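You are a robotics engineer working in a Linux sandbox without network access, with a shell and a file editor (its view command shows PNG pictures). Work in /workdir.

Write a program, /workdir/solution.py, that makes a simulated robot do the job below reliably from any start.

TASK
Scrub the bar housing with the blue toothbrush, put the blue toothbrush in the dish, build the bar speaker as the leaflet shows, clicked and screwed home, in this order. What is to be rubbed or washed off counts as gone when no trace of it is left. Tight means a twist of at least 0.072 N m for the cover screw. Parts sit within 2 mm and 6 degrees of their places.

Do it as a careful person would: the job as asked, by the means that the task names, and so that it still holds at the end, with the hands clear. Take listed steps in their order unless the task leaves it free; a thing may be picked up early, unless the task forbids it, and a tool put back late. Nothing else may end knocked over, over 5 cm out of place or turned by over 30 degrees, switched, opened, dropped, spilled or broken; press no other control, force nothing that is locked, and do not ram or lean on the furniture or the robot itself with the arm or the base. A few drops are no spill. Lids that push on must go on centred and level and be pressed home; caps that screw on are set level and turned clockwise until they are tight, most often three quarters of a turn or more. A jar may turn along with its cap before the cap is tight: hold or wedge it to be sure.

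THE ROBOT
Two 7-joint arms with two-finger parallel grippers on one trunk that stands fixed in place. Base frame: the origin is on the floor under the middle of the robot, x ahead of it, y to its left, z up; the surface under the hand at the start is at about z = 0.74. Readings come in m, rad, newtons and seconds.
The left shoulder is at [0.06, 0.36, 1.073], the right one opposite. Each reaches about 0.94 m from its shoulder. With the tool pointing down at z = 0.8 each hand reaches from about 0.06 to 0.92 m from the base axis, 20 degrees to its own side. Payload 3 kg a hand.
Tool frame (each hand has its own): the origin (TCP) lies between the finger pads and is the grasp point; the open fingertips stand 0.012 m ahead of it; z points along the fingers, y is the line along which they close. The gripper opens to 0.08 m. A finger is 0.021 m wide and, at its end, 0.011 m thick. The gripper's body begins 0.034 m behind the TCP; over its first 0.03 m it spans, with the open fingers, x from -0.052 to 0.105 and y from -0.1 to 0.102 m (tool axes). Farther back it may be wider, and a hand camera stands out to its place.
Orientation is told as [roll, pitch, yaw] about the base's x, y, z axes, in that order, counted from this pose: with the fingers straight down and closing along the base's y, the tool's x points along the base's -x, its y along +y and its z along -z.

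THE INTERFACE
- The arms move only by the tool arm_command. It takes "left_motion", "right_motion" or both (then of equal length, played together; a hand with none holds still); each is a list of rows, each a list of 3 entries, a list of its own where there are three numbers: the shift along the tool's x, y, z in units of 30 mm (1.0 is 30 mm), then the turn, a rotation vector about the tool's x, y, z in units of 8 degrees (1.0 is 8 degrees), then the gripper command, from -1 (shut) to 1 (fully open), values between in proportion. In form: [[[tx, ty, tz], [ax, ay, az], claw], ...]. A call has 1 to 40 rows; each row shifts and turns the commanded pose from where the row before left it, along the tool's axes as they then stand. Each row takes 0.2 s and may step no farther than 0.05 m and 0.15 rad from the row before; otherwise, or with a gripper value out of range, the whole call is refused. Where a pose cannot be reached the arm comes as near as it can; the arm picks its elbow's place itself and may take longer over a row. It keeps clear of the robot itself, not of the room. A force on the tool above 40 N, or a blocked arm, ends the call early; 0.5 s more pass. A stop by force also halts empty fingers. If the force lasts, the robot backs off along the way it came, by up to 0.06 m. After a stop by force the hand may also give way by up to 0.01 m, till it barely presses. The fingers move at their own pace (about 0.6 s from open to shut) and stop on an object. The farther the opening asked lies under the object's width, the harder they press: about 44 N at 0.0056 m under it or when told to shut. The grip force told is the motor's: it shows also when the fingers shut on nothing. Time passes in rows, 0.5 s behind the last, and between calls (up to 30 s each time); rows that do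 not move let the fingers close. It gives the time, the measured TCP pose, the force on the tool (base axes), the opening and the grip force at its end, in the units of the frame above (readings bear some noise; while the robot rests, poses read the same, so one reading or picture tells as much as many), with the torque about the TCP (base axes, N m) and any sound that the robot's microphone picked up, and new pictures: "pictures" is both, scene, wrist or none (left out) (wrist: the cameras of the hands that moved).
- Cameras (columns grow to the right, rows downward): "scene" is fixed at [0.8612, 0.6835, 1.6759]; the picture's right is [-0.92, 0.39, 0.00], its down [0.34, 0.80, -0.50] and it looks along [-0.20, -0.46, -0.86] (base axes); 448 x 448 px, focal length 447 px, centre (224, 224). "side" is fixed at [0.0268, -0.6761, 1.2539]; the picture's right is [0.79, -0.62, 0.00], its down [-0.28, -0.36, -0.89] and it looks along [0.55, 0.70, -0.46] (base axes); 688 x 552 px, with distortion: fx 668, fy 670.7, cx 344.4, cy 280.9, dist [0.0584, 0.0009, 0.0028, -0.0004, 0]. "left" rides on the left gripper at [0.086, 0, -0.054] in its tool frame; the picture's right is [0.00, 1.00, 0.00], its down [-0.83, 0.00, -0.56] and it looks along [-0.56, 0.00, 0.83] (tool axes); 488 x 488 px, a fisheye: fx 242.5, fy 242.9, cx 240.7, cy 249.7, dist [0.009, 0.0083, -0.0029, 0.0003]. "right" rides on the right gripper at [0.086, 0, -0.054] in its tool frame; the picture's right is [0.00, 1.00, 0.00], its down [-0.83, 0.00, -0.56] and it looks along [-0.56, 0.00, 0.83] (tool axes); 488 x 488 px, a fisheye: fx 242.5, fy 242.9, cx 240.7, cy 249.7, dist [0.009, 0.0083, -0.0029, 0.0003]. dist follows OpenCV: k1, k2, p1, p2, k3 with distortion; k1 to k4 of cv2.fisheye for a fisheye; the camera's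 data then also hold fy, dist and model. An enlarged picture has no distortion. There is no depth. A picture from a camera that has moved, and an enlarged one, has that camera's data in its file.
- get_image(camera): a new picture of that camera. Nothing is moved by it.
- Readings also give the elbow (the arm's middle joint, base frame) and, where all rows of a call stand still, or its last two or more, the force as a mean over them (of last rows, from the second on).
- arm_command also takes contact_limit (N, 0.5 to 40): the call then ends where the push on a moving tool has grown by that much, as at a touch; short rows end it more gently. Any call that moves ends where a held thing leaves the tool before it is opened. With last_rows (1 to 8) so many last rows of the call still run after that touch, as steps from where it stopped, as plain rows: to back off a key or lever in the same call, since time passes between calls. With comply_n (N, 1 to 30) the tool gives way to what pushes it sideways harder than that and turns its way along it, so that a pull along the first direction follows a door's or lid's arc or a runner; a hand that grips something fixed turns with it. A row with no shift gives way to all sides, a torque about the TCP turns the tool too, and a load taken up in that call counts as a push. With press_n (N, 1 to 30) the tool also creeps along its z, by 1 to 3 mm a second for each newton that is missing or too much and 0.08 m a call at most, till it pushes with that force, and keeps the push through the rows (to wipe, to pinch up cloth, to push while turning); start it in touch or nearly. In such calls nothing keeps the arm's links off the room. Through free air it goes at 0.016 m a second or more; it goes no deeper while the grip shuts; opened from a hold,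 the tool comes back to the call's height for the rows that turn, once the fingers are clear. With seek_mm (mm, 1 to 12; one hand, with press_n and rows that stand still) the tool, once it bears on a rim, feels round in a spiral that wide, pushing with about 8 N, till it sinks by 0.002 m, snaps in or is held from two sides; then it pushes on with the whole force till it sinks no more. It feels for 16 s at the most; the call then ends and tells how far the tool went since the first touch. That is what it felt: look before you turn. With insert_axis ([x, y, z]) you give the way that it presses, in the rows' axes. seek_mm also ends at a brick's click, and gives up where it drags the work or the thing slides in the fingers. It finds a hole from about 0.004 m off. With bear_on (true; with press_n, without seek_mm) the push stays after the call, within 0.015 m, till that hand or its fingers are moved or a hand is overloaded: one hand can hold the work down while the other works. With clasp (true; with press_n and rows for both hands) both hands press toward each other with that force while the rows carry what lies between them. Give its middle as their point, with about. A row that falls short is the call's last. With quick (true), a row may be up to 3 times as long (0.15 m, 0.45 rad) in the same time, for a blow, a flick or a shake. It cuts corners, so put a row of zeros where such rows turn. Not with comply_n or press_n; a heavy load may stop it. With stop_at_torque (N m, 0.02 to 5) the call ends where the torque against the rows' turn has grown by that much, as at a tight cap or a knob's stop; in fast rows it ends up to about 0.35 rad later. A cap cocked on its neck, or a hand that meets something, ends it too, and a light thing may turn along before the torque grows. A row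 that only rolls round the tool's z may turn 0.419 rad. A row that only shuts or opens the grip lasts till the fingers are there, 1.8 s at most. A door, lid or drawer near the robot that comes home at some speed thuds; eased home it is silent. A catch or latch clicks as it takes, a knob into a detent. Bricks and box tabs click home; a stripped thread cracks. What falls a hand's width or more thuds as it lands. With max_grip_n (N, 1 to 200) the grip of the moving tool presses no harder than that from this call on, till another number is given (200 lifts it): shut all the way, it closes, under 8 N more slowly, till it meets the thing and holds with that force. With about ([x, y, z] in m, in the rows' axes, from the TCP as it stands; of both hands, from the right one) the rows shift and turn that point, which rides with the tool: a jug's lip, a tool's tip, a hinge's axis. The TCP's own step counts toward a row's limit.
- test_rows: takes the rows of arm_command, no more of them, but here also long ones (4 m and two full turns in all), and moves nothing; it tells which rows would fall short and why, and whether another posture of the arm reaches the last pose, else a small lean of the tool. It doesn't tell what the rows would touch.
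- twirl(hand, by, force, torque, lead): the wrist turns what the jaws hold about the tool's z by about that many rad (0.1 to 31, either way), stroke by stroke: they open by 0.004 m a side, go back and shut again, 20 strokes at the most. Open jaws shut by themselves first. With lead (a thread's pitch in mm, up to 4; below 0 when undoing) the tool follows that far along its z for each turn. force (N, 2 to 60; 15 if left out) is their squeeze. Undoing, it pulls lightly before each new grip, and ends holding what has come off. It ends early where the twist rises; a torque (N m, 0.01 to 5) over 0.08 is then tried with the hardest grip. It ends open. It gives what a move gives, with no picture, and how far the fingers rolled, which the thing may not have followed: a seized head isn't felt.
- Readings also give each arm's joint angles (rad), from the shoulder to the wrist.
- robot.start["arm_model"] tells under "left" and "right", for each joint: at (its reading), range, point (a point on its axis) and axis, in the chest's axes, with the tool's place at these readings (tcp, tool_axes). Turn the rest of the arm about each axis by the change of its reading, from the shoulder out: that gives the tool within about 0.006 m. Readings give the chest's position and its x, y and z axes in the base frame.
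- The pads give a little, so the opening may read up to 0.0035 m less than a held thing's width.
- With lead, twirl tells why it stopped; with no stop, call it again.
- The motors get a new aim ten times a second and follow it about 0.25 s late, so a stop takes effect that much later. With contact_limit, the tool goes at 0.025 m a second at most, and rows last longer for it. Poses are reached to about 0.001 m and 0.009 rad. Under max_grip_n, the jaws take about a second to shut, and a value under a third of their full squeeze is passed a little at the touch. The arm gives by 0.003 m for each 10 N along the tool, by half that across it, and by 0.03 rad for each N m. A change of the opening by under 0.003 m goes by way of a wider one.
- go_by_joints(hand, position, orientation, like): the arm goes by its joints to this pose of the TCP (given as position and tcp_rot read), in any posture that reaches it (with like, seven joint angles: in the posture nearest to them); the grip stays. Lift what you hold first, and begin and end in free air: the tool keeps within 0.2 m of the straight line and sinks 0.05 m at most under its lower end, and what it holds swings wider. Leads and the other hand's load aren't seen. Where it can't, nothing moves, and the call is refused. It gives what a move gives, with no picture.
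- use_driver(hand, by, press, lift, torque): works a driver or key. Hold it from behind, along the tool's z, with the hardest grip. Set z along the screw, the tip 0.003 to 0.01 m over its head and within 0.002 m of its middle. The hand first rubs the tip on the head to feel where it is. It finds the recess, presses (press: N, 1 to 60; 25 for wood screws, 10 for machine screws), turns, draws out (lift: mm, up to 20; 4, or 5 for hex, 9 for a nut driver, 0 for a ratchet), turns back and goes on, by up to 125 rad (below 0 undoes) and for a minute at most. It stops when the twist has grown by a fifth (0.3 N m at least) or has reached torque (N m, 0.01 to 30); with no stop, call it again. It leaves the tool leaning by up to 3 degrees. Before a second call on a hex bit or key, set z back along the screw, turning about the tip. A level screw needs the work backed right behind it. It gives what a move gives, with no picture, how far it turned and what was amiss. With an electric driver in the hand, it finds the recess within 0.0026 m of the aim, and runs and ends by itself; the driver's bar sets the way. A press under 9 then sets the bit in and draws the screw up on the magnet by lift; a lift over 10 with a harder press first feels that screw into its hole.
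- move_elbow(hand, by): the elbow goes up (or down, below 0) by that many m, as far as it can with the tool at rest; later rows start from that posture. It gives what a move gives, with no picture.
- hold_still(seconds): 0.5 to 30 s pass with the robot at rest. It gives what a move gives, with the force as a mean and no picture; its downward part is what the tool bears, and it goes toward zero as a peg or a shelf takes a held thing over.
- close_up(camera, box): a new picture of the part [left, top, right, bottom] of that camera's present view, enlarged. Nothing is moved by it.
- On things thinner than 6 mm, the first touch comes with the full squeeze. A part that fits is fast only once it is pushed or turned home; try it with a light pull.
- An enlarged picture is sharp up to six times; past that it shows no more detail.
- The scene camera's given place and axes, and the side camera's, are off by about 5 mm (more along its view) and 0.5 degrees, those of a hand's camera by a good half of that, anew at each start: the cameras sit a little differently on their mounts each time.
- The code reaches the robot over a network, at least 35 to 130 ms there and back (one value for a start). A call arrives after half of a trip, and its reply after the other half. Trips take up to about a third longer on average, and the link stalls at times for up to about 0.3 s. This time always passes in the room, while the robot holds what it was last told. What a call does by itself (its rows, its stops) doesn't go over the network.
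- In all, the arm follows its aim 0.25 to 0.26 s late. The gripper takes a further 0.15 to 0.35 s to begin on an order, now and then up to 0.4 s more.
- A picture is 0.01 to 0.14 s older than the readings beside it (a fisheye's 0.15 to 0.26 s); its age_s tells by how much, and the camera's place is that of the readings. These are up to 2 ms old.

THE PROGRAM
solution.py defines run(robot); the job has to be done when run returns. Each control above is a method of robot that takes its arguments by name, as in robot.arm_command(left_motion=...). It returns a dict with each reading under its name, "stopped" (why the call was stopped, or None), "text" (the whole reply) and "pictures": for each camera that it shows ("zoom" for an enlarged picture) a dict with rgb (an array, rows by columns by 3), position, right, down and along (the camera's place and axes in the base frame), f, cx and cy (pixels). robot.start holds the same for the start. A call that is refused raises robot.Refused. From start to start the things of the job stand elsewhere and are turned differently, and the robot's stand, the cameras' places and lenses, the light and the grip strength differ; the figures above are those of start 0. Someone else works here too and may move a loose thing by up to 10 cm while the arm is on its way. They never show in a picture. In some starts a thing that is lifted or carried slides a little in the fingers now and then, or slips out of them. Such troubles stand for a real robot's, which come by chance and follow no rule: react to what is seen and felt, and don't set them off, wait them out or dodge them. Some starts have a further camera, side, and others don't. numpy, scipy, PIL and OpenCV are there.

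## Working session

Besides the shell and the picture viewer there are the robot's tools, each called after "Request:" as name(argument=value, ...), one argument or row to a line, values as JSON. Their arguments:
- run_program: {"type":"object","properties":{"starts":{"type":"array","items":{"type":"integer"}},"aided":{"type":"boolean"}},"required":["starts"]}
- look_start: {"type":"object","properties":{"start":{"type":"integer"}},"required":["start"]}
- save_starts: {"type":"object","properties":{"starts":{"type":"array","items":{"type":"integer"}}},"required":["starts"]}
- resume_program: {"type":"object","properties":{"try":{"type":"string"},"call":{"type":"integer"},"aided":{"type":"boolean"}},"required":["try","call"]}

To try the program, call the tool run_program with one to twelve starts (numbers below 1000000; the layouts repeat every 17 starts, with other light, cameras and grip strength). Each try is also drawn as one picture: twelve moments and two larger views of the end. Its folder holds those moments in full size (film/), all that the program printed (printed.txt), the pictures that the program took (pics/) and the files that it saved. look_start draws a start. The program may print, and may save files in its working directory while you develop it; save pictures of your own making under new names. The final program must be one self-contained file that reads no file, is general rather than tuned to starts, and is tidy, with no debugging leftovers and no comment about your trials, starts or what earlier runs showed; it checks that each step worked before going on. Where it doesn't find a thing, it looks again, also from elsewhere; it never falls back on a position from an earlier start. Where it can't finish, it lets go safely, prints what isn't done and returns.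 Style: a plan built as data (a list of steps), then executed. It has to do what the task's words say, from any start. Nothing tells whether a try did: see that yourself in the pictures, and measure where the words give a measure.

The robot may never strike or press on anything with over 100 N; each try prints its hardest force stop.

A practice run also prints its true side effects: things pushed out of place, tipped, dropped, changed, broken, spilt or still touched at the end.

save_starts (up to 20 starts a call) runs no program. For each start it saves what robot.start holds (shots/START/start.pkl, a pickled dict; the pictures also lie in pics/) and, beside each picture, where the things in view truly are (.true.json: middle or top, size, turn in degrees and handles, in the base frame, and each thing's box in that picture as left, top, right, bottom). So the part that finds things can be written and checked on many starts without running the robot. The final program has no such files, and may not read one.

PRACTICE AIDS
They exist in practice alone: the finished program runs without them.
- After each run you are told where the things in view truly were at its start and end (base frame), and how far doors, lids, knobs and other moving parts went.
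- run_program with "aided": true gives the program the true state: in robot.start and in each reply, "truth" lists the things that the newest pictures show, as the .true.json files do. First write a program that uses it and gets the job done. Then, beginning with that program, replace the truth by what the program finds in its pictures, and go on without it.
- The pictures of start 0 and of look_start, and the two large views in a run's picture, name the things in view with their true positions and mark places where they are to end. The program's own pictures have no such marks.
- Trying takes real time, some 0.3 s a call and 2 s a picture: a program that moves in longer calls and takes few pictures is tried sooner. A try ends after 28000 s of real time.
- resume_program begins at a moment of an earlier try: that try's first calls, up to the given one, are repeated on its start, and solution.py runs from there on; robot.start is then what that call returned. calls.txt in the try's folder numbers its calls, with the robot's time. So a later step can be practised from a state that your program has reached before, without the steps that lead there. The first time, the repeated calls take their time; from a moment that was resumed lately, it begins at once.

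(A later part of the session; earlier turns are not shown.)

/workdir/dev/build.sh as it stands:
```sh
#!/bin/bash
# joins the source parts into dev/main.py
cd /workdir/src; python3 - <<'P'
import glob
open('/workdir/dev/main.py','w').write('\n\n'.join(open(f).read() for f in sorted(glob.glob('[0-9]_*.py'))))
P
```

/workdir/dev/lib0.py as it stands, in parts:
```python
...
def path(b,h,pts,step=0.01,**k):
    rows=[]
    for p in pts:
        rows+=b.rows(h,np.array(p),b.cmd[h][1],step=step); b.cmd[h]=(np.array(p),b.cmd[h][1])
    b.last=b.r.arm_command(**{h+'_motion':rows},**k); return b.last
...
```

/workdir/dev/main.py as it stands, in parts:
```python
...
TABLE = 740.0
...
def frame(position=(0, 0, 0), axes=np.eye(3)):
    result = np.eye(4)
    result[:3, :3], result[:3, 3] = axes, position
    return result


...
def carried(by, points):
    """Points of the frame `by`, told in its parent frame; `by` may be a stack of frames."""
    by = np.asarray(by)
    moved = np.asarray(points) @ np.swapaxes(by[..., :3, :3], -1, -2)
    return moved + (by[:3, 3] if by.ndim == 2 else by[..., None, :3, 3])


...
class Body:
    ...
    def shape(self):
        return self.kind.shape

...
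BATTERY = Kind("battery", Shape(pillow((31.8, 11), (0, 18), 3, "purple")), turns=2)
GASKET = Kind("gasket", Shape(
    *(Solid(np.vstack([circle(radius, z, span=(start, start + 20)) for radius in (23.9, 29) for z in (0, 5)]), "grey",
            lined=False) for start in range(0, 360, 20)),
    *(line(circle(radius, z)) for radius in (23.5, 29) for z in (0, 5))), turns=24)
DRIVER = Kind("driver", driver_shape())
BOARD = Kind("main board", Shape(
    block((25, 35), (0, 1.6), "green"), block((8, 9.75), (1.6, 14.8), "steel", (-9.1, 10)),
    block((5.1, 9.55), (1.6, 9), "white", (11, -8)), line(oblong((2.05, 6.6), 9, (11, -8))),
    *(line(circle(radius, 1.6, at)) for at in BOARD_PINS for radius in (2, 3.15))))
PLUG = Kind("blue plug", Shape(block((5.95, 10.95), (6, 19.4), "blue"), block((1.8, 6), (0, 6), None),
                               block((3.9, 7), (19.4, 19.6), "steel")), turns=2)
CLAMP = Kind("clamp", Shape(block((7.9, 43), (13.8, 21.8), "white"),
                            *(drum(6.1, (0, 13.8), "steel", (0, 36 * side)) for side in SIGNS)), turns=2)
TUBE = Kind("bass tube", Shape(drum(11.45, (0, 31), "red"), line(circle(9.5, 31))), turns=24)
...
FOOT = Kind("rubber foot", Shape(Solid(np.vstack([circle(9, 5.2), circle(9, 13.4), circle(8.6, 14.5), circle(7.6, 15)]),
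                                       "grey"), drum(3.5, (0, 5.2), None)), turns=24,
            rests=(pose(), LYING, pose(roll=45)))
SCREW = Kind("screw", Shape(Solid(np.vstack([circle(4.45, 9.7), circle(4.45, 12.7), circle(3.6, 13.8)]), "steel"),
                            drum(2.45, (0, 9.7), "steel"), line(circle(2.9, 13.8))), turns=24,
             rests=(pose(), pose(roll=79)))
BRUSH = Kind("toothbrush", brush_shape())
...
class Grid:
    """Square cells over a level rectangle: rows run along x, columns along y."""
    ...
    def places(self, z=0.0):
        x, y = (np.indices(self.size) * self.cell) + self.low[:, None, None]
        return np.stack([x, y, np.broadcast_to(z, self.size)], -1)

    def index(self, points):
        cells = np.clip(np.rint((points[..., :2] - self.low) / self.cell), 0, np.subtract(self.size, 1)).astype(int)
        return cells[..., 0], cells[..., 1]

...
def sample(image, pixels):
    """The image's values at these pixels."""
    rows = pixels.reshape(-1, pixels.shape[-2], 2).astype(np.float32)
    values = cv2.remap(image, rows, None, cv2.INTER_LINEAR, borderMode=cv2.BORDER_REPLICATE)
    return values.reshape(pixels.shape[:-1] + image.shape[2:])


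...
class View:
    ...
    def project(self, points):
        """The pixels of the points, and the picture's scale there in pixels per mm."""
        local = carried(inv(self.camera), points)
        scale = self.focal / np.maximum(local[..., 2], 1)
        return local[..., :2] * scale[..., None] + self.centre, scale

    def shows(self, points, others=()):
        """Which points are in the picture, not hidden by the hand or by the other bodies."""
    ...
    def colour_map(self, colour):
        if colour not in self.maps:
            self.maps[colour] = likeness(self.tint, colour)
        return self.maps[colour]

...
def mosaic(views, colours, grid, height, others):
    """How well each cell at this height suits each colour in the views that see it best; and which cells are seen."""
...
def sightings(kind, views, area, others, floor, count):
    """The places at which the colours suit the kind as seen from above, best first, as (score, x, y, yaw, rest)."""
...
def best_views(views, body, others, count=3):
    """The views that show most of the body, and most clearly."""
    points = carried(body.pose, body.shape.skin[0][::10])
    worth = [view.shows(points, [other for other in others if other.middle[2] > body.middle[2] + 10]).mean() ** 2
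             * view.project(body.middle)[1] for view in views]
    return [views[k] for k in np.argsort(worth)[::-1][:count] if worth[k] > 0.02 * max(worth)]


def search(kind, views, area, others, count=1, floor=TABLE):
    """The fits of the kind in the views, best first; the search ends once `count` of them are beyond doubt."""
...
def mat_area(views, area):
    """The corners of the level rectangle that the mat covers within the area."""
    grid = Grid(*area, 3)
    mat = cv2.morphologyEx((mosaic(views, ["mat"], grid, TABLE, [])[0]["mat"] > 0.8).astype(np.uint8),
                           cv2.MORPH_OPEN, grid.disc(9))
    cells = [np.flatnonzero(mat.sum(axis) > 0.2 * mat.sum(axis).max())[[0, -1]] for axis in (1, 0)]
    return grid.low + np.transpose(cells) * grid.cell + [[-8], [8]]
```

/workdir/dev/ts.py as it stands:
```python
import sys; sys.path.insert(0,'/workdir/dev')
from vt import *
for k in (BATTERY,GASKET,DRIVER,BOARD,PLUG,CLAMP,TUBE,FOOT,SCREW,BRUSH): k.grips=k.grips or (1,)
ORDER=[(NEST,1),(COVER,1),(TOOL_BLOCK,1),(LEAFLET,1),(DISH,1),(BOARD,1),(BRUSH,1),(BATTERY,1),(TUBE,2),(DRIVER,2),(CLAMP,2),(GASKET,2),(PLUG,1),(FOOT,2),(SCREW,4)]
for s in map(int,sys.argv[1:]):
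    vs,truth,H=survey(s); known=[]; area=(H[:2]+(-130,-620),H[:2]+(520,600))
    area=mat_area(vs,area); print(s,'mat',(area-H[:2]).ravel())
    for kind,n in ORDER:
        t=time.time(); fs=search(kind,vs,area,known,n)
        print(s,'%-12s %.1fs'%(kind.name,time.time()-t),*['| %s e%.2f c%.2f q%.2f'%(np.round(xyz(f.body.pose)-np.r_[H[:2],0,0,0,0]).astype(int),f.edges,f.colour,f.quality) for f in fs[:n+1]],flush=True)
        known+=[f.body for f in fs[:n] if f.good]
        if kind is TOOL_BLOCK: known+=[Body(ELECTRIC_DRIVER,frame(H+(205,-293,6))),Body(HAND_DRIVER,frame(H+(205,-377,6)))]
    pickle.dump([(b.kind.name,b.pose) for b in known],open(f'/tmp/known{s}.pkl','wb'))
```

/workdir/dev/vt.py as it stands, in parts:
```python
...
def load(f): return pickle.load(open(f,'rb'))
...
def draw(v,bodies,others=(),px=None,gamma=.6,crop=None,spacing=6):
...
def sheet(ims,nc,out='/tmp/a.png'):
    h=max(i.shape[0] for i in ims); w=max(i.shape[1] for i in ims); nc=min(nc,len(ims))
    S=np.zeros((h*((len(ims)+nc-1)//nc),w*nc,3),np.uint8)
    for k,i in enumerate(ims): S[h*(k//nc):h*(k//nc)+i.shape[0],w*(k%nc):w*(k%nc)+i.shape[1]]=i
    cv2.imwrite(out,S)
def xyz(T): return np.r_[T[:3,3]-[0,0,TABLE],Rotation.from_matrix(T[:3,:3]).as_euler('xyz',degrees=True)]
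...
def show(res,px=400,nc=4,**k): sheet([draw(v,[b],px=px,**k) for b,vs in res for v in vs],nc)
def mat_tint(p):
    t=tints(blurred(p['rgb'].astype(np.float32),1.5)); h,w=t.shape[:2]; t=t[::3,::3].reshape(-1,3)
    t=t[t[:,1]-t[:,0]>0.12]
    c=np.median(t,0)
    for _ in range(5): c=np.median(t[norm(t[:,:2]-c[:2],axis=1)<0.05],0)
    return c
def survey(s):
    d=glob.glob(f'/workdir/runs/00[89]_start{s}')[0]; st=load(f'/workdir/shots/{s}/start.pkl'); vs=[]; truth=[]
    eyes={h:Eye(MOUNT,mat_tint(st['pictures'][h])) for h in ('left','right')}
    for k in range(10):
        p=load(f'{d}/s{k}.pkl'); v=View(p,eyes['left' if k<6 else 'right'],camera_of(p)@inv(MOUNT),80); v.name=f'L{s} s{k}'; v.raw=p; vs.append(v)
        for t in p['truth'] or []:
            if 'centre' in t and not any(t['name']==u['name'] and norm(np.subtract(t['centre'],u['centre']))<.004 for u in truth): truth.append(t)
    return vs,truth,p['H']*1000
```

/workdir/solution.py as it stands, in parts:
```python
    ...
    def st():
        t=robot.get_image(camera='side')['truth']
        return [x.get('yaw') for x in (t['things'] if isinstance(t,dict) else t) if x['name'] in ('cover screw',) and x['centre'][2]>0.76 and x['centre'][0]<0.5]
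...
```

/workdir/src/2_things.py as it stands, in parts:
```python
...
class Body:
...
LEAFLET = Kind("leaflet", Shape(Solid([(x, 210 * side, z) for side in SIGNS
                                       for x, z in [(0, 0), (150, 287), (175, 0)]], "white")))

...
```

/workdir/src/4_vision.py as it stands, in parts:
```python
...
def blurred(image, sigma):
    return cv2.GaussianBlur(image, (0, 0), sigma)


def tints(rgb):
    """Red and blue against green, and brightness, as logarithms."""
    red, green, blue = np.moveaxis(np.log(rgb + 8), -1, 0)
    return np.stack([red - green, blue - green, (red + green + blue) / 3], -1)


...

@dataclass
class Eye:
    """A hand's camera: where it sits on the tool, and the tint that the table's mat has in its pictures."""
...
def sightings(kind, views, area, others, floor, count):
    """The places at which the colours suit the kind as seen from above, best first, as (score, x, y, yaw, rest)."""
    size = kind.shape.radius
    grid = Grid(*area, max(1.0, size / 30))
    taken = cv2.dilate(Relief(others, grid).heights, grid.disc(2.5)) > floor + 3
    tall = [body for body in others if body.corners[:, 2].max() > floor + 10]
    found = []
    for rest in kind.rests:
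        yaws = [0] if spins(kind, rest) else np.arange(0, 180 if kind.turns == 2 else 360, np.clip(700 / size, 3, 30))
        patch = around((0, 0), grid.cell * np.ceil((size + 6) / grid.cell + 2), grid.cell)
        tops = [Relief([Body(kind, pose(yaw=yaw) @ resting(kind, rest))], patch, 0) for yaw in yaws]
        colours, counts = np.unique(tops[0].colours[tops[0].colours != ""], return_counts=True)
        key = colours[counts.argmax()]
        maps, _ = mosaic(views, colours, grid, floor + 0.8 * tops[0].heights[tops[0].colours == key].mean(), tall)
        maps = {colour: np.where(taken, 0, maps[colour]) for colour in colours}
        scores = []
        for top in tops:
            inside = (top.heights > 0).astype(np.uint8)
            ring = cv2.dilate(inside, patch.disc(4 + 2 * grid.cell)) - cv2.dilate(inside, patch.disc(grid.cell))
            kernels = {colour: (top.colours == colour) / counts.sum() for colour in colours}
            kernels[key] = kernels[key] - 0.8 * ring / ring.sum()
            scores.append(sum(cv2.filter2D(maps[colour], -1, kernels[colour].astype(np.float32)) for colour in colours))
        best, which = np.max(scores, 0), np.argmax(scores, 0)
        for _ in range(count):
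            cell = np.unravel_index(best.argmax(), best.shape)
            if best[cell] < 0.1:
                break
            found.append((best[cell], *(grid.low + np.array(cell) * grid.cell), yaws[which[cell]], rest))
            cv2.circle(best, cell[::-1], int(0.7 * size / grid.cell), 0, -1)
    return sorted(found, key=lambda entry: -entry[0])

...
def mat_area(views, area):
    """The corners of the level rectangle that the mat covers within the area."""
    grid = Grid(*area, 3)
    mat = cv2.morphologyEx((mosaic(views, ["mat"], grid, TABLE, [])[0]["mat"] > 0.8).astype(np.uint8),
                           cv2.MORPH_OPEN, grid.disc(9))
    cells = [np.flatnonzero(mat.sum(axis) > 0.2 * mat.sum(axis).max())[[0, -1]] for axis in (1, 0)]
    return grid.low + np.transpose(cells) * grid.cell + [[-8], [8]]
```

```bash
cd /workdir; export OMP_NUM_THREADS=1 OPENBLAS_NUM_THREADS=1; python3 - <<'E'
import re
p='src/4_vision.py'; s=open(p).read()
s=s.replace('''    grid = Grid(*area, max(1.0, size / 30))
''','''    grid = Grid(area[0] - size - 8, area[1] + size + 8, max(1.0, size / 30))
    within = ((grid.places()[..., :2] > area[0]) & (grid.places()[..., :2] < area[1])).all(-1)
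''')
s=s.replace('''        colours, counts = np.unique(tops[0]''','''        for top in tops:
            top.colours[top.heights > 80] = ""
        colours, counts = np.unique(tops[0]''')
s=s.replace("best, which = np.max(scores, 0), np.argmax(scores, 0)","best, which = np.max(scores, 0) * within, np.argmax(scores, 0)")
s=s.replace("grid.cell + [[-8], [8]]","grid.cell + [[-5, 3], [5, -3]]")
s=s.replace('''@dataclass
class Eye:''','''def mat_tint(rgb):
    """The tint of the bluish mat that fills much of this picture."""
    tint = tints(blurred(rgb.astype(np.float32), 1.5))[::3, ::3].reshape(-1, 3)
    tint = tint[tint[:, 1] - tint[:, 0] > 0.12]
    middle = np.median(tint, 0)
    for _ in range(5):
        middle = np.median(tint[norm(tint[:, :2] - middle[:2], axis=1) < 0.05], 0)
    return middle


@dataclass
class Eye:''')
open(p,'w').write(s)
s=open('dev/vt.py').read()
s=s[:s.index('def mat_tint')]+s[s.index('def survey'):]
s=s.replace("mat_tint(st['pictures'][h])","mat_tint(st['pictures'][h]['rgb'])")
open('dev/vt.py','w').write(s)
s=open('dev/ts.py').read()
s=s.replace("area=(H[:2]+(-130,-620),H[:2]+(520,600))","area=np.array((H[:2]+(-130,-620),H[:2]+(520,600)))")
open('dev/ts.py','w').write(s)
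E
bash dev/build.sh; (python3 dev/ts.py 0 1 2 3 4 5 6 7 8 > /tmp/o1.txt 2>&1 &) ; python3 dev/ts.py 9 10 11 12 13 14 15 16 > /tmp/o2.txt 2>&1; sleep 45; grep -h leaflet /tmp/o1.txt /tmp/o2.txt | cut -c1-130; grep -h mat /tmp/o1.txt | head -3
```

```text
0 leaflet      2.5s | [ 512   10    0    0    0 -173] e0.77 c0.80 q0.67 | [242  18   0   0   0 180] e0.23 c0.40 q0.12
1 leaflet      1.7s | [365   8   0   0   0   0] e0.63 c0.81 q0.54
2 leaflet      2.4s | [338 -30   0   0   0   5] e0.51 c0.89 q0.47 | [ 84 534   0   0   0  99] e0.12 c0.86 q0.11
3 leaflet      2.6s | [338 -80   0   0   0  -1] e0.49 c0.87 q0.45 | [  6 609   0   0   0 -90] e0.35 c0.00 q0.10
4 leaflet      2.0s | [343 -49   0   0   0   4] e0.86 c0.76 q0.71 | [ -27  465    0    0    0 -176] e0.15 c0.50 q0.10
5 leaflet      1.7s | [ 529   15    0    0    0 -177] e0.78 c0.84 q0.69
6 leaflet      1.8s | [317 -74   0   0   0   1] e0.67 c0.86 q0.60
7 leaflet      2.7s | [ 501   88    0    0    0 -178] e0.32 c0.78 q0.27 | [-42 531   0   0   0  98] e0.12 c0.96 q0.12
8 leaflet      1.7s | [514   8   0   0   0 177] e0.73 c0.88 q0.67
9 leaflet      1.7s | [546  17   0   0   0 177] e0.55 c0.85 q0.49
10 leaflet      1.6s | [ 524   19    0    0    0 -176] e0.60 c0.85 q0.54
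11 leaflet      2.6s | [512  83   0   0   0 180] e0.67 c0.89 q0.55 | [232  -8   0   0   0 177] e0.23 c0.24 q0.10
12 leaflet      1.8s | [ 519   18    0    0    0 -176] e0.71 c0.79 q0.61
13 leaflet      1.7s | [359  20   0   0   0  -4] e0.55 c0.79 q0.47
14 leaflet      2.0s | [339   9   0   0   0   1] e0.83 c0.80 q0.71 | [  3 610   0   0   0 -90] e0.38 c1.00 q0.38
15 leaflet      1.8s | [349 -37   0   0   0  -4] e0.71 c0.87 q0.64
16 leaflet      2.1s | [329 -42   0   0   0  -2] e0.73 c0.87 q0.66 | [  0 607   0   0   0 -89] e0.28 c0.00 q0.09
0 mat [-120. -617.  463.  541.]
1 mat [-117. -617.  463.  538.]
2 mat [-117. -617.  463.  538.]
```

```bash
cd /workdir; export OMP_NUM_THREADS=1 OPENBLAS_NUM_THREADS=1; python3 - <<'E'
p='src/2_things.py'; s=open(p).read()
s=s.replace('''[(0, 0), (150, 287), (175, 0)]], "white")))''','''[(0, 0), (150, 287), (150, 286), (0.5, 0)]], "white")), least=0.2)''')
open(p,'w').write(s)
E
cat > /tmp/cmp.py <<'E'
import sys,re; sys.path.insert(0,'/workdir/dev')
from vt import *
N={'bar battery':'battery','bass tube':'bass tube','bar driver':'driver','driver clamp':'clamp','driver gasket':'gasket','rubber foot':'rubber foot','main board':'main board','blue toothbrush':'toothbrush','bar cover':'cover'}
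for s in range(17):
    vs,truth,H=survey(s); K=load(f'/tmp/known{s}.pkl'); KK={k.name:k for k in vars(main).values() if isinstance(k,Kind)}
    B=[Body(KK[n],p) for n,p in K]; out=[]
    for t in truth:
        if t['name'] in N:
            d=min([norm(b.middle[:2]-np.array(t['centre'][:2])*1000) for b in B if b.kind.name==N[t['name']]] or [999])
            if d>5: out.append((t['name'],round(d),np.round(np.array(t['centre'])*1000-H)))
    from collections import Counter
    c=Counter(n for n,p in K); want={'nest':1,'cover':1,'tool block':1,'leaflet':1,'dish':1,'main board':1,'toothbrush':1,'battery':1,'bass tube':2,'driver':2,'clamp':2,'gasket':2,'blue plug':1,'rubber foot':2,'screw':4}
    print(s,out,{k:c[k] for k in want if c[k]!=want[k]})
E
python3 /tmp/cmp.py; grep -h -E "screw|foot|plug" /tmp/o1.txt /tmp/o2.txt | sed -E 's/ +/ /g; s/e0\.[0-9]+ c[01]\.[0-9]+ //g; s/ 0 0 0\]/]/g' | cut -c1-190
```

```text
0 [] {}
1 [('driver gasket', 5, array([-35., 394.,  12.])), ('bass tube', 5, array([143., 277.,  15.])), ('bar driver', 220, array([347., 291.,  13.])), ('bass tube', 5, array([280., 486.,  15.])), ('driver clamp', 282, array([240., 388.,  11.])), ('driver clamp', 447, array([ 66., 468.,  11.]))] {'driver': 1, 'blue plug': 0}
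2 [('driver clamp', 6, array([132., 247.,  11.])), ('driver clamp', 225, array([340., 319.,  11.]))] {}
3 [('bar battery', 8, array([ 311., -390.,    9.])), ('main board', 7, array([ -42., -458.,    7.])), ('rubber foot', 6, array([  69., -354.,    7.])), ('rubber foot', 6, array([  18., -257.,    7.]))] {}
4 [] {}
5 [('bar cover', 6, array([144., -15.,  14.])), ('bass tube', 5, array([230., 409.,  15.])), ('bar battery', 6, array([  32., -459.,    9.])), ('main board', 5, array([ -63., -300.,   14.]))] {'blue plug': 0}
6 [('bar driver', 246, array([356., 300.,  13.]))] {'driver': 1, 'blue plug': 0}
7 [('blue toothbrush', 7, array([245., 159.,  18.])), ('driver gasket', 7, array([-35., 391.,  12.])), ('bass tube', 5, array([220., 412.,  15.])), ('driver gasket', 7, array([-27., 294.,  12.])), ('bar driver', 6, array([179., 286.,  13.])), ('bass tube', 6, array([183., 470.,  15.])), ('driver clamp', 6, array([101., 423.,  11.])), ('rubber foot', 6, array([ -38., -486.,    7.])), ('driver clamp', 7, array([ -3., 476.,  11.]))] {'leaflet': 0, 'screw': 3}
8 [] {'blue plug': 0}
9 [('bar driver', 397, array([345., 367.,  13.])), ('driver clamp', 141, array([161., 257.,  11.]))] {'driver': 1}
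10 [('driver gasket', 6, array([-29., 387.,  12.])), ('driver clamp', 106, array([238., 349.,  11.]))] {'screw': 3}
11 [('bass tube', 5, array([291., 444.,  15.])), ('bar battery', 5, array([  27., -270.,    9.])), ('main board', 999, array([ -59., -288.,   15.]))] {'main board': 0}
12 [('blue toothbrush', 8, array([245., 159.,  18.])), ('bar cover', 5, array([124.,  -8.,  14.])), ('driver gasket', 8, array([-33., 389.,  12.])), ('bar driver', 7, array([121., 363.,  13.])), ('bass tube', 6, array([295., 266.,  15.])), ('driver gasket', 7, array([-35., 299.,  12.])), ('bar driver', 276, array([383., 294.,  13.])), ('bass tube', 6, array([198., 244.,  15.])), ('driver clamp', 318, array([-94., 236.,  11.])), ('driver clamp', 6, array([119., 471.,  11.]))] {'driver': 1}
13 [('bar battery', 6, array([ 190., -519.,    9.])), ('driver clamp', 191, array([346., 277.,  11.])), ('rubber foot', 6, array([  85., -529.,    7.])), ('rubber foot', 285, array([ 121., -242.,    8.]))] {'screw': 2}
14 [('blue toothbrush', 5, array([245., 159.,  18.]))] {}
15 [('bar driver', 298, array([368., 307.,  13.])), ('bar battery', 5, array([-100.,  -84.,    9.])), ('main board', 999, array([ 140., -277.,   15.]))] {'main board': 0, 'driver': 1}
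16 [] {'screw': 3}
0 blue plug 3.0s | [ 97 -230 0 0 0 137] q0.46
0 rubber foot 6.9s | [ -36 -444 0] q0.60 | [ 10 -431 0] q0.57
0 screw 4.0s | [ 13 -479 0] q0.57 | [ -8 -280 0] q0.51 | [ 156 -199 0] q0.47 | [ 4 -386 5] q0.46
1 blue plug 3.0s | [ 21 -466 3 2 1 28] q0.13 | [ 50 437 0 0 0 146] q0.13
1 rubber foot 6.5s | [ 20 -465 0] q0.62 | [ 174 -475 0] q0.46
1 screw 4.3s | [ 64 -474 0] q0.62 | [ 145 -212 0] q0.53 | [ 145 -306 0] q0.52 | [ -44 -246 0] q0.38 | [ 362 197 8 79 0 -180] q0.35
2 blue plug 3.0s | [ 21 -256 0 0 0 162] q0.45
2 rubber foot 6.9s | [ 43 -448 0] q0.59 | [ 2 -535 0] q0.56
2 screw 4.9s | [ 80 -482 0] q0.52 | [ 321 -440 0] q0.50 | [ 70 -262 2 -1 0 0] q0.41 | [ -78 -347 0] q0.39 | [ 353 -223 7 81 0 -2] q0.27
3 blue plug 2.9s | [ 22 -297 4 0 0 53] q0.46
3 rubber foot 8.8s | [ 72 -349 0] q0.58 | [ 21 -252 0] q0.42 | [ 341 -602 10 84 0 -21] q0.28
3 screw 4.8s | [ 30 -408 0] q0.59 | [ 142 -512 0] q0.51 | [ -74 -393 0] q0.50 | [ 331 -271 7 81 0 -4] q0.43 | [ 28 -333 0] q0.41
4 blue plug 3.2s | [ 138 -426 3 -6 5 149] q0.44 | [ 34 -489 3 1 6 27] q0.13
4 rubber foot 7.3s | [ 30 -491 0] q0.60 | [ -87 -248 0] q0.52
4 screw 5.1s | [ 87 -466 0] q0.60 | [ 62 -258 0] q0.59 | [ 354 -243 8 79 0 1] q0.45 | [ 163 -523 0] q0.39 | [323 159 5] q0.30
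5 blue plug 3.1s | [ 67 -254 0 0 0 33] q0.12 | [-111 33 4 -5 -3 7] q0.08
5 rubber foot 7.4s | [ 64 -256 0] q0.56 | [ 291 -401 0] q0.46
5 screw 4.9s | [ 14 -381 0] q0.42 | [ -83 -193 0] q0.40 | [ 345 -616 0] q0.38 | [ -83 -237 0] q0.37 | [ 241 -464 0] q0.36
6 blue plug 3.3s | [ -56 -432 2 0 0 154] q0.11 | [ 151 -371 0 0 0 61] q0.07
6 rubber foot 7.2s | [ -64 -432 0] q0.57 | [ 151 -371 0] q0.45
6 screw 5.0s | [ 25 -263 0] q0.57 | [ 195 -470 0] q0.55 | [ 143 -551 0] q0.41 | [-90 -32 2 3 -2 0] q0.40 | [ 254 -605 3 79 0 -86] q0.31
7 blue plug 2.8s | [-107 -192 0 0 0 48] q0.48
7 rubber foot 7.6s | [ -43 -482 0] q0.59 | [ 3 -395 6] q0.52
7 screw 4.9s | [ -73 -176 0] q0.54 | [ 144 -498 0] q0.42 | [ 41 -330 3] q0.35
8 blue plug 3.4s | [ -98 -134 0 0 0 52] q0.28 | [ 12 -352 0 0 0 28] q0.09
8 rubber foot 9.0s | [ 7 -351 0] q0.55 | [ 48 -234 9 90 0 1] q0.39 | [-117 155 7 45 0 145] q0.22
8 screw 4.6s | [ 38 -399 0] q0.67 | [ 35 -427 0] q0.64 | [ -88 -249 0] q0.40 | [ 32 -317 0] q0.37 | [343 224 5] q0.29
9 blue plug 2.8s | [ 216 -230 0 0 0 82] q0.47
9 rubber foot 8.7s | [ 72 -323 0] q0.54 | [ 124 -233 0] q0.44 | [-115 176 6] q0.22
9 screw 4.9s | [ 35 -437 0] q0.59 | [ 58 -281 0] q0.54 | [ 163 -471 0] q0.43 | [ 377 223 7 79 0 -179] q0.38 | [ 353 -178 7] q0.31
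10 blue plug 2.9s | [ 124 -480 0 0 0 158] q0.54
10 rubber foot 8.3s | [ -6 -256 0] q0.57 | [ 22 -324 0] q0.36 | [-120 -216 3 45 0 59] q0.23
10 screw 4.8s | [ 45 -388 0] q0.45 | [ 115 -516 0] q0.43 | [ -48 -246 0] q0.43 | [329 212 5] q0.25 | [ -78 -324 0] q0.19
11 blue plug 3.5s | [ 272 -300 0 0 0 27] q0.40 | [ -75 -476 0 0 0 61] q0.10
11 rubber foot 7.1s | [ -78 -478 0] q0.56 | [ 36 -458 0] q0.53
11 screw 5.2s | [ 86 -427 0] q0.55 | [ 19 -397 0] q0.45 | [ 68 -367 0] q0.40 | [ 39 -365 0] q0.35 | [ 333 -111 8 79 0 2] q0.25
12 blue plug 2.8s | [ 64 -436 3 4 2 117] q0.49
12 rubber foot 8.1s | [ 60 -365 0] q0.49 | [ -34 -234 9 90 0 -2] q0.40 | [316 215 17 90 0 91] q0.23
12 screw 4.7s | [ -3 -430 0] q0.53 | [ -77 -272 0] q0.46 | [ 332 -228 0] q0.34 | [ 296 28 3 79 0 -151] q0.32 | [338 220 8 79 0 -93] q0.29
13 blue plug 2.8s | [ -29 -471 0 0 0 55] q0.48
13 rubber foot 7.9s | [ 83 -524 0] q0.58 | [ 242 -607 14 90 0 -179] q0.40 | [ 120 -237 0] q0.35
13 screw 5.2s | [ 154 -243 0] q0.50 | [ 85 -187 0] q0.37 | [ 295 -604 3 79 0 89] q0.30 | [370 225 5] q0.30 | [ -25 -349 0] q0.29
14 blue plug 3.0s | [ 28 -268 0 0 0 148] q0.49
14 rubber foot 7.9s | [ -81 -287 3 -3 -5 0] q0.50 | [ 10 -364 -2] q0.47
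14 screw 5.2s | [ 95 -463 0] q0.60 | [ 70 -289 0] q0.41 | [ 334 205 6 83 0 -180] q0.36 | [ 341 -187 6 81 0 0] q0.30 | [ 59 -336 0] q0.30
15 blue plug 3.1s | [ -25 -451 0 0 0 26] q0.54
15 rubber foot 7.5s | [ -16 -502 0] q0.57 | [ -75 -270 0] q0.53
15 screw 5.7s | [ 87 -460 0] q0.58 | [ 33 -474 0] q0.57 | [ 157 -495 0] q0.50 | [361 160 7 79 0 177] q0.38 | [ -95 -182 0] q0.23
16 blue plug 2.9s | [ -48 -501 0 0 0 97] q0.55
16 rubber foot 7.1s | [ -85 -459 0] q0.57 | [ 75 -316 0] q0.52
16 screw 4.7s | [ 34 -282 0] q0.51 | [ 16 -345 0] q0.39 | [ -80 -318 0] q0.36 | [ 289 -598 7] q0.30 | [333 165 0] q0.29
```

```bash
cd /workdir; export OMP_NUM_THREADS=1 OPENBLAS_NUM_THREADS=1; bash dev/build.sh; cat >> dev/vt.py <<'E'
def rgb_mosaic(views,area,height,cell=1.0,others=()):
    for v in views:
        for k in range(3): v.maps['c%d'%k]=np.ascontiguousarray(v.rgb[...,k])
    g=Grid(*area,cell); m=mosaic(views,['c2','c1','c0'],g,height,others)[0]
    im=(255*(np.clip(np.dstack([m[k] for k in ('c2','c1','c0')]),0,255)/255)**.7).astype(np.uint8)
    return im.copy(),g
def mark(im,g,bodies,col=(0,255,0)):
    for b in bodies:
        r,c=g.index(b.corners); cv2.polylines(im,[cv2.convexHull(np.c_[c,r].astype(np.int32))],True,col,1)
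    return im[::-1,::-1].copy()
KINDS={k.name:k for k in vars(main).values() if isinstance(k,Kind)}
E
cat > /tmp/t1.py <<'E'
import sys; sys.path.insert(0,'/workdir/dev')
from vt import *
ims=[]
for s in (1,5,6,8,11,15,7,10):
    vs,truth,H=survey(s); B=[Body(KINDS[n],p) for n,p in load(f'/tmp/known{s}.pkl') if n!='leaflet']
    im,g=rgb_mosaic(vs,(H[:2]+(-120,-580),H[:2]+(360,-110)),752)
    im=mark(im,g,B); cv2.putText(im,str(s),(5,20),0,.7,(0,0,255)); ims.append(im)
sheet(ims,4)
E
python3 /tmp/t1.py
```

```text
(no output)
```

View /tmp/a.png

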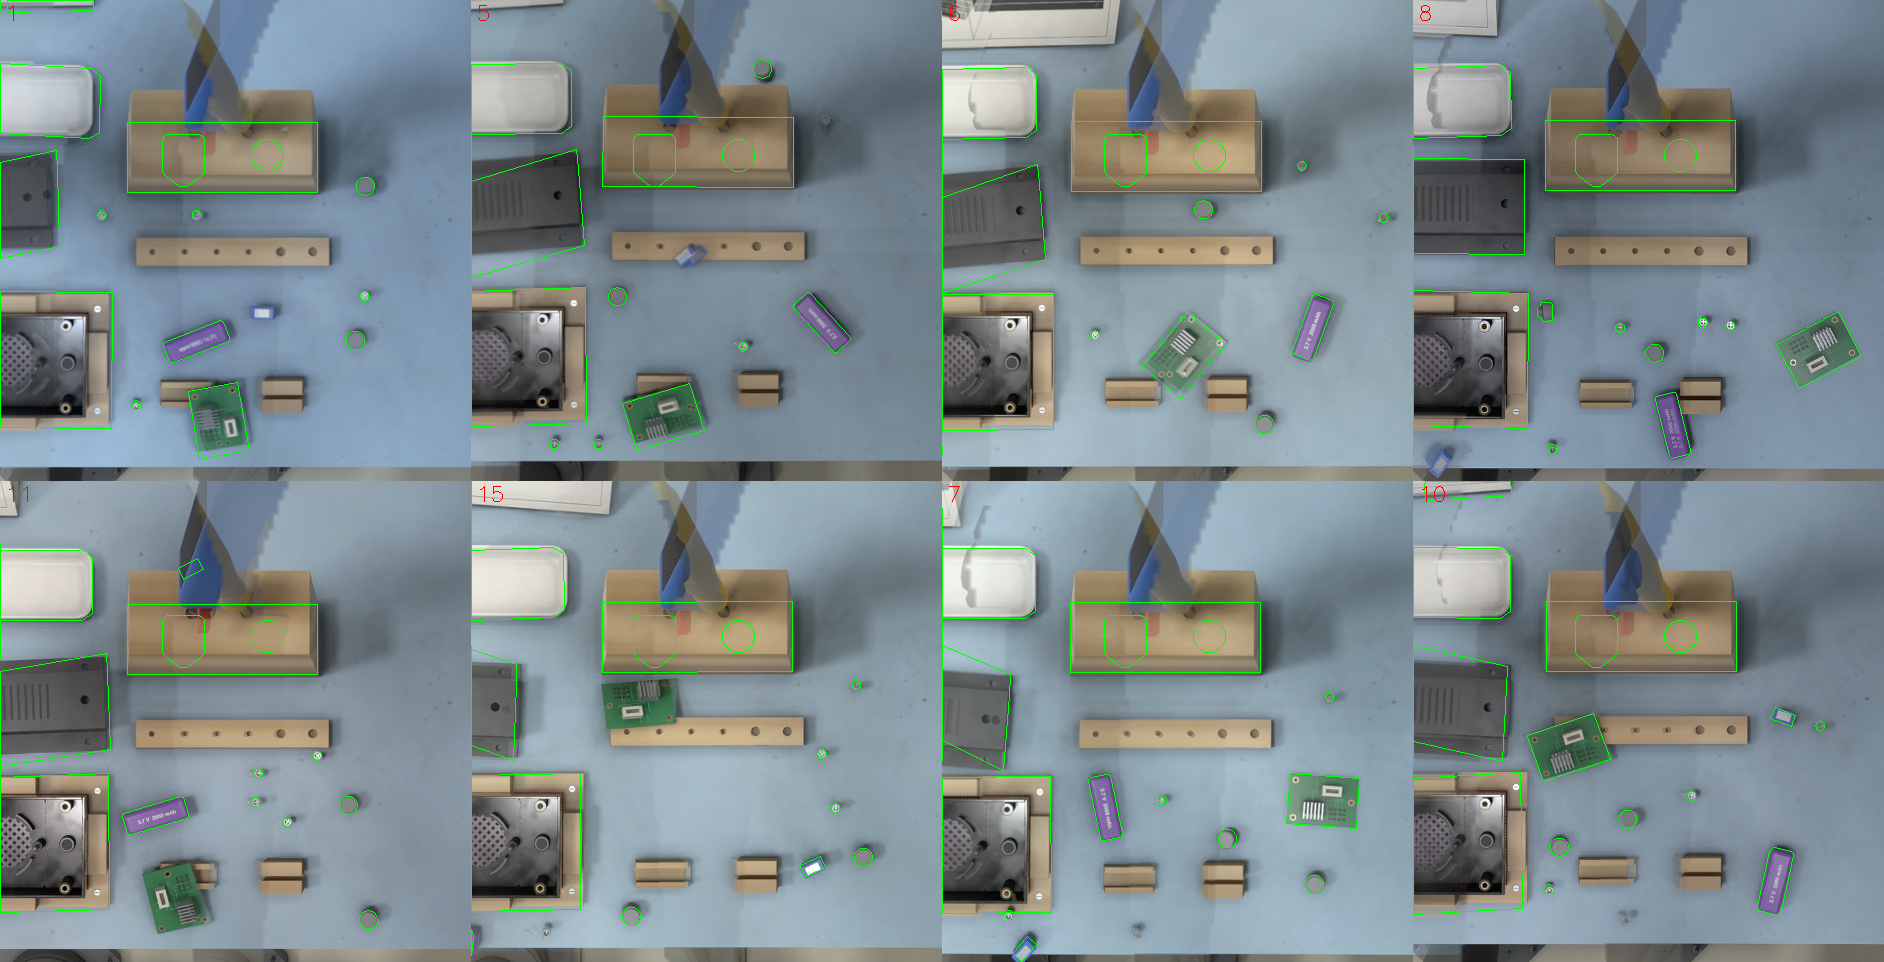

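```bash
cd /workdir; export OMP_NUM_THREADS=1 OPENBLAS_NUM_THREADS=1; cat > /tmp/t1.py <<'E'
import sys; sys.path.insert(0,'/workdir/dev')
from vt import *
for k in (BATTERY,GASKET,DRIVER,BOARD,PLUG,CLAMP,TUBE,FOOT,SCREW,BRUSH): k.grips=k.grips or (1,)
ims=[]
for s,p,kind in ((1,(47,-373,0),PLUG),(5,(104,-327,12),PLUG),(8,(-98,-134,0),PLUG),(11,(-59,-288,8),BOARD),(15,(140,-277,8),BOARD)):
    vs,truth,H=survey(s); B=[Body(KINDS[n],p) for n,p in load(f'/tmp/known{s}.pkl') if n not in ('leaflet',kind.name)]
    b=Body(kind,frame(H+p)); area=np.array((H[:2]+p[:2]-40,H[:2]+p[:2]+40))
    print(s,[np.round(x[:4],2) for x in sightings(kind,vs,area,B,TABLE,2)])
    fs=search(kind,vs,area,B); print([(xyz(f.body.pose),round(f.edges,2),round(f.colour,2),round(f.odds,2)) for f in fs[:1]])
    for v in best_views(vs,b,B,2):
        ims.append(draw(v,[fs[0].body if fs else b],px=300,crop=kind.shape.radius*1.4))
        c,sc=v.project(b.middle); h=int(kind.shape.radius*1.4*sc); c=c.astype(int)
        m=np.dstack([v.colour_map(k) for k in ('blue','green','steel')])[max(c[1]-h,0):c[1]+h,max(c[0]-h,0):c[0]+h]
        ims.append(cv2.resize((m*255).astype(np.uint8),(300,300)))
    if kind is PLUG:
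        v=best_views(vs,b,B,2)[0]; c=v.project(b.middle)[0].astype(int); print(v.eye.mat, v.tint[c[1]-12:c[1]+13:2,c[0]].T)
sheet(ims,6)
E
python3 /tmp/t1.py
```

```text
1 [array([   0.36,  463.27, -304.73,    0.  ]), array([   0.16,  459.27, -292.73,   90.  ])]
[(array([ 462.61, -302.71,   -1.52,   -0.08,    0.03,   -1.52]), np.float64(0.54), np.float64(0.66), np.float32(0.72))]
[-0.23  0.2   4.8 ] [[-0.01 -0.04 -0.09  0.04  0.12  0.12  0.12  0.12  0.11  0.02 -0.14 -0.09 -0.02]
 [ 0.02  0.11  0.29  0.15 -0.06 -0.12 -0.12 -0.11 -0.04  0.19  0.4   0.24  0.08]
 [-0.26 -0.29 -0.4  -0.23 -0.09 -0.09 -0.1  -0.1  -0.1  -0.25 -0.54 -0.66 -0.67]]
5 [array([   0.41,  619.27, -262.73,   30.  ]), array([   0.25,  617.27, -249.73,  120.  ])]
[(array([ 618.46, -259.28,    8.94,   -0.21,    0.26,   40.  ]), np.float64(0.58), np.float64(0.6), np.float32(0.74))]
[-0.17  0.12  4.72] [[-0.25 -0.18 -0.02  0.08  0.11  0.11  0.11  0.08 -0.01 -0.07  0.03  0.15  0.27]
 [ 0.52  0.46  0.26  0.07 -0.05 -0.08 -0.06  0.07  0.3   0.42  0.32  0.13 -0.09]
 [-0.36 -0.33 -0.13  0.01  0.01 -0.    0.01 -0.05 -0.25 -0.4  -0.43 -0.51 -0.67]]
8 [array([  0.49, 312.27, -67.73,  60.  ]), array([  0.25, 305.27, -50.73,  30.  ])]
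[(array([317.15, -64.43,  -0.  ,   0.  ,   0.  ,  51.82]), np.float64(0.43), np.float64(0.68), np.float32(0.84))]
[-0.14  0.13  4.96] [[ 0.12  0.11  0.08 -0.02 -0.13 -0.2  -0.28 -0.35 -0.36 -0.35 -0.34 -0.31 -0.29]
 [-0.06 -0.03  0.08  0.25  0.41  0.47  0.53  0.58  0.57  0.54  0.53  0.53  0.53]
 [-0.15 -0.1  -0.08 -0.23 -0.38 -0.48 -0.7  -0.92 -1.   -1.02 -1.02 -1.03 -1.05]]
11 [array([   0.28,  553.1 , -263.63,  112.27]), array([   0.16,  542.91, -292.72,  336.82])]
[(array([ 555.15, -264.33,    4.3 ,  -11.04,    2.95,  104.34]), np.float64(0.56), np.float64(0.45), np.float32(0.63))]
15 [array([   0.29,  706.46, -308.45,  192.47]), array([   0.14,  702.1 , -277.9 ,    0.  ])]
[(array([ 704.78, -307.64,    8.14,    0.03,   -0.37, -175.15]), np.float64(0.54), np.float64(0.3), np.float32(0.66))]
```

View /tmp/a.png

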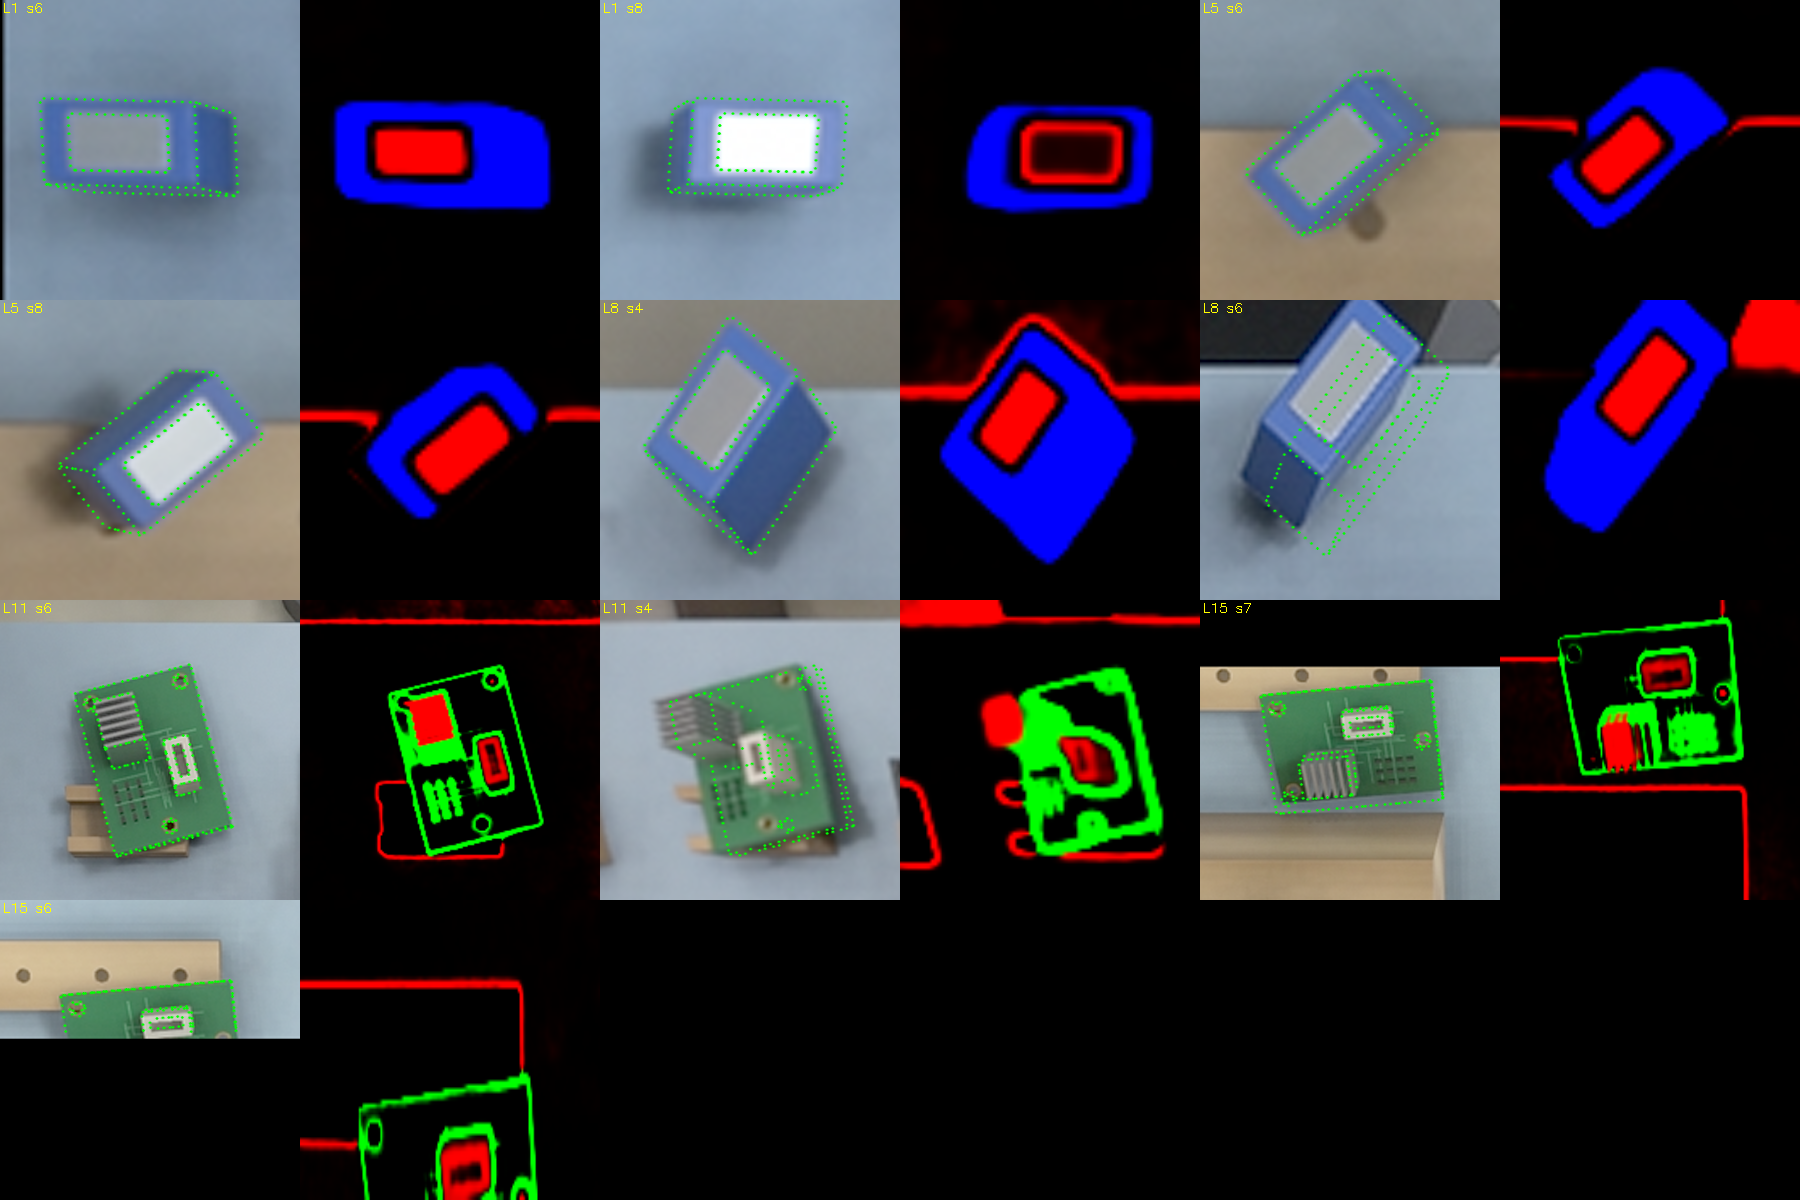

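```bash
cd /workdir; export OMP_NUM_THREADS=1 OPENBLAS_NUM_THREADS=1; cat > /tmp/t1.py <<'E'
import sys; sys.path.insert(0,'/workdir/dev')
from vt import *
for s in range(17):
    vs,truth,H=survey(s); B=[Body(KINDS[n],p) for n,p in load(f'/tmp/known{s}.pkl')]
    out=[]
    for b in B:
        if b.kind is BOARD:
            for v in best_views(vs,b,[],2):
                P=carried(b.pose,[(x,y,1.6) for x in (5,10,15) for y in (10,15,20)]); 
                if v.shows(P).all(): out.append(np.median(sample(v.tint,v.project(P)[0][None])[0],0))
    print(s,*out)
for s in (1,5,6,11):
    vs,truth,H=survey(s); B=[Body(KINDS[n],p) for n,p in load(f'/tmp/known{s}.pkl') if n not in ('leaflet','blue plug','screw','rubber foot')]
    area=mat_area(vs,np.array((H[:2]+(-130,-620),H[:2]+(520,600))))
    print(s,[np.round(np.array(x[:3])-[0,*H[:2]],2) for x in sightings(PLUG,vs,area,B,TABLE,7)])
E
python3 /tmp/t1.py
```

```text
0 [-0.56 -0.54 -0.83] [-0.51 -0.51 -0.65]
1 [-0.53 -0.53 -0.79] [-0.54 -0.52 -0.72]
2 [-0.37 -0.45 -0.6 ]
3 [-0.1  -0.28 -0.21]
4 [-0.54 -0.53 -0.83] [-0.31 -0.41 -0.39]
5 [-0.59 -0.55 -0.77]
6 [-0.05 -0.25 -0.12] [-0.36 -0.44 -0.9 ]
7 [-0.17 -0.32 -0.29]
8 [-0.23 -0.37 -0.48]
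9 [-0.18 -0.34 -0.28] [-0.58 -0.55 -0.87]
10 [-0.46 -0.5  -0.76]
11
12 [-0.26 -0.4  -1.23]
13 [-0.53 -0.51 -0.83]
14 [-0.05 -0.25 -0.13]
15
16 [-0.13 -0.3  -0.23]
1 [array([  0.47,  49.27, 431.27]), array([  0.47, 237.27, 419.27]), array([   0.47,   20.27, -465.73]), array([  0.47,  47.27, 442.27]), array([  0.47,  53.27, 452.27]), array([  0.47,  60.27, 461.27]), array([  0.47,  66.27, 471.27])]
5 [array([   0.47,   64.27, -255.73]), array([   0.47, -109.73, -236.73]), array([   0.47, -112.73,   12.27]), array([   0.47, -110.73,   31.27]), array([   0.47, -113.73,  167.27]), array([   0.47, -112.73,  178.27]), array([  0.47, 347.27, 124.27])]
6 [array([   0.47,  150.27, -372.73]), array([   0.47,  -62.73, -432.73]), array([   0.47, -119.73,   18.27]), array([   0.47, -119.73, -216.73]), array([   0.47, -118.73,  160.27]), array([  0.47, 310.27, 124.27]), array([  0.47, 311.27,  90.27])]
11 [array([   0.63,  274.27, -305.73]), array([   0.48,  443.27, -329.73]), array([   0.47, -119.73,  193.27]), array([   0.47,  -77.73, -477.73]), array([   0.47, -117.73,  356.27]), array([   0.47,  230.27, -605.73]), array([   0.47,  241.27, -602.73])]
```

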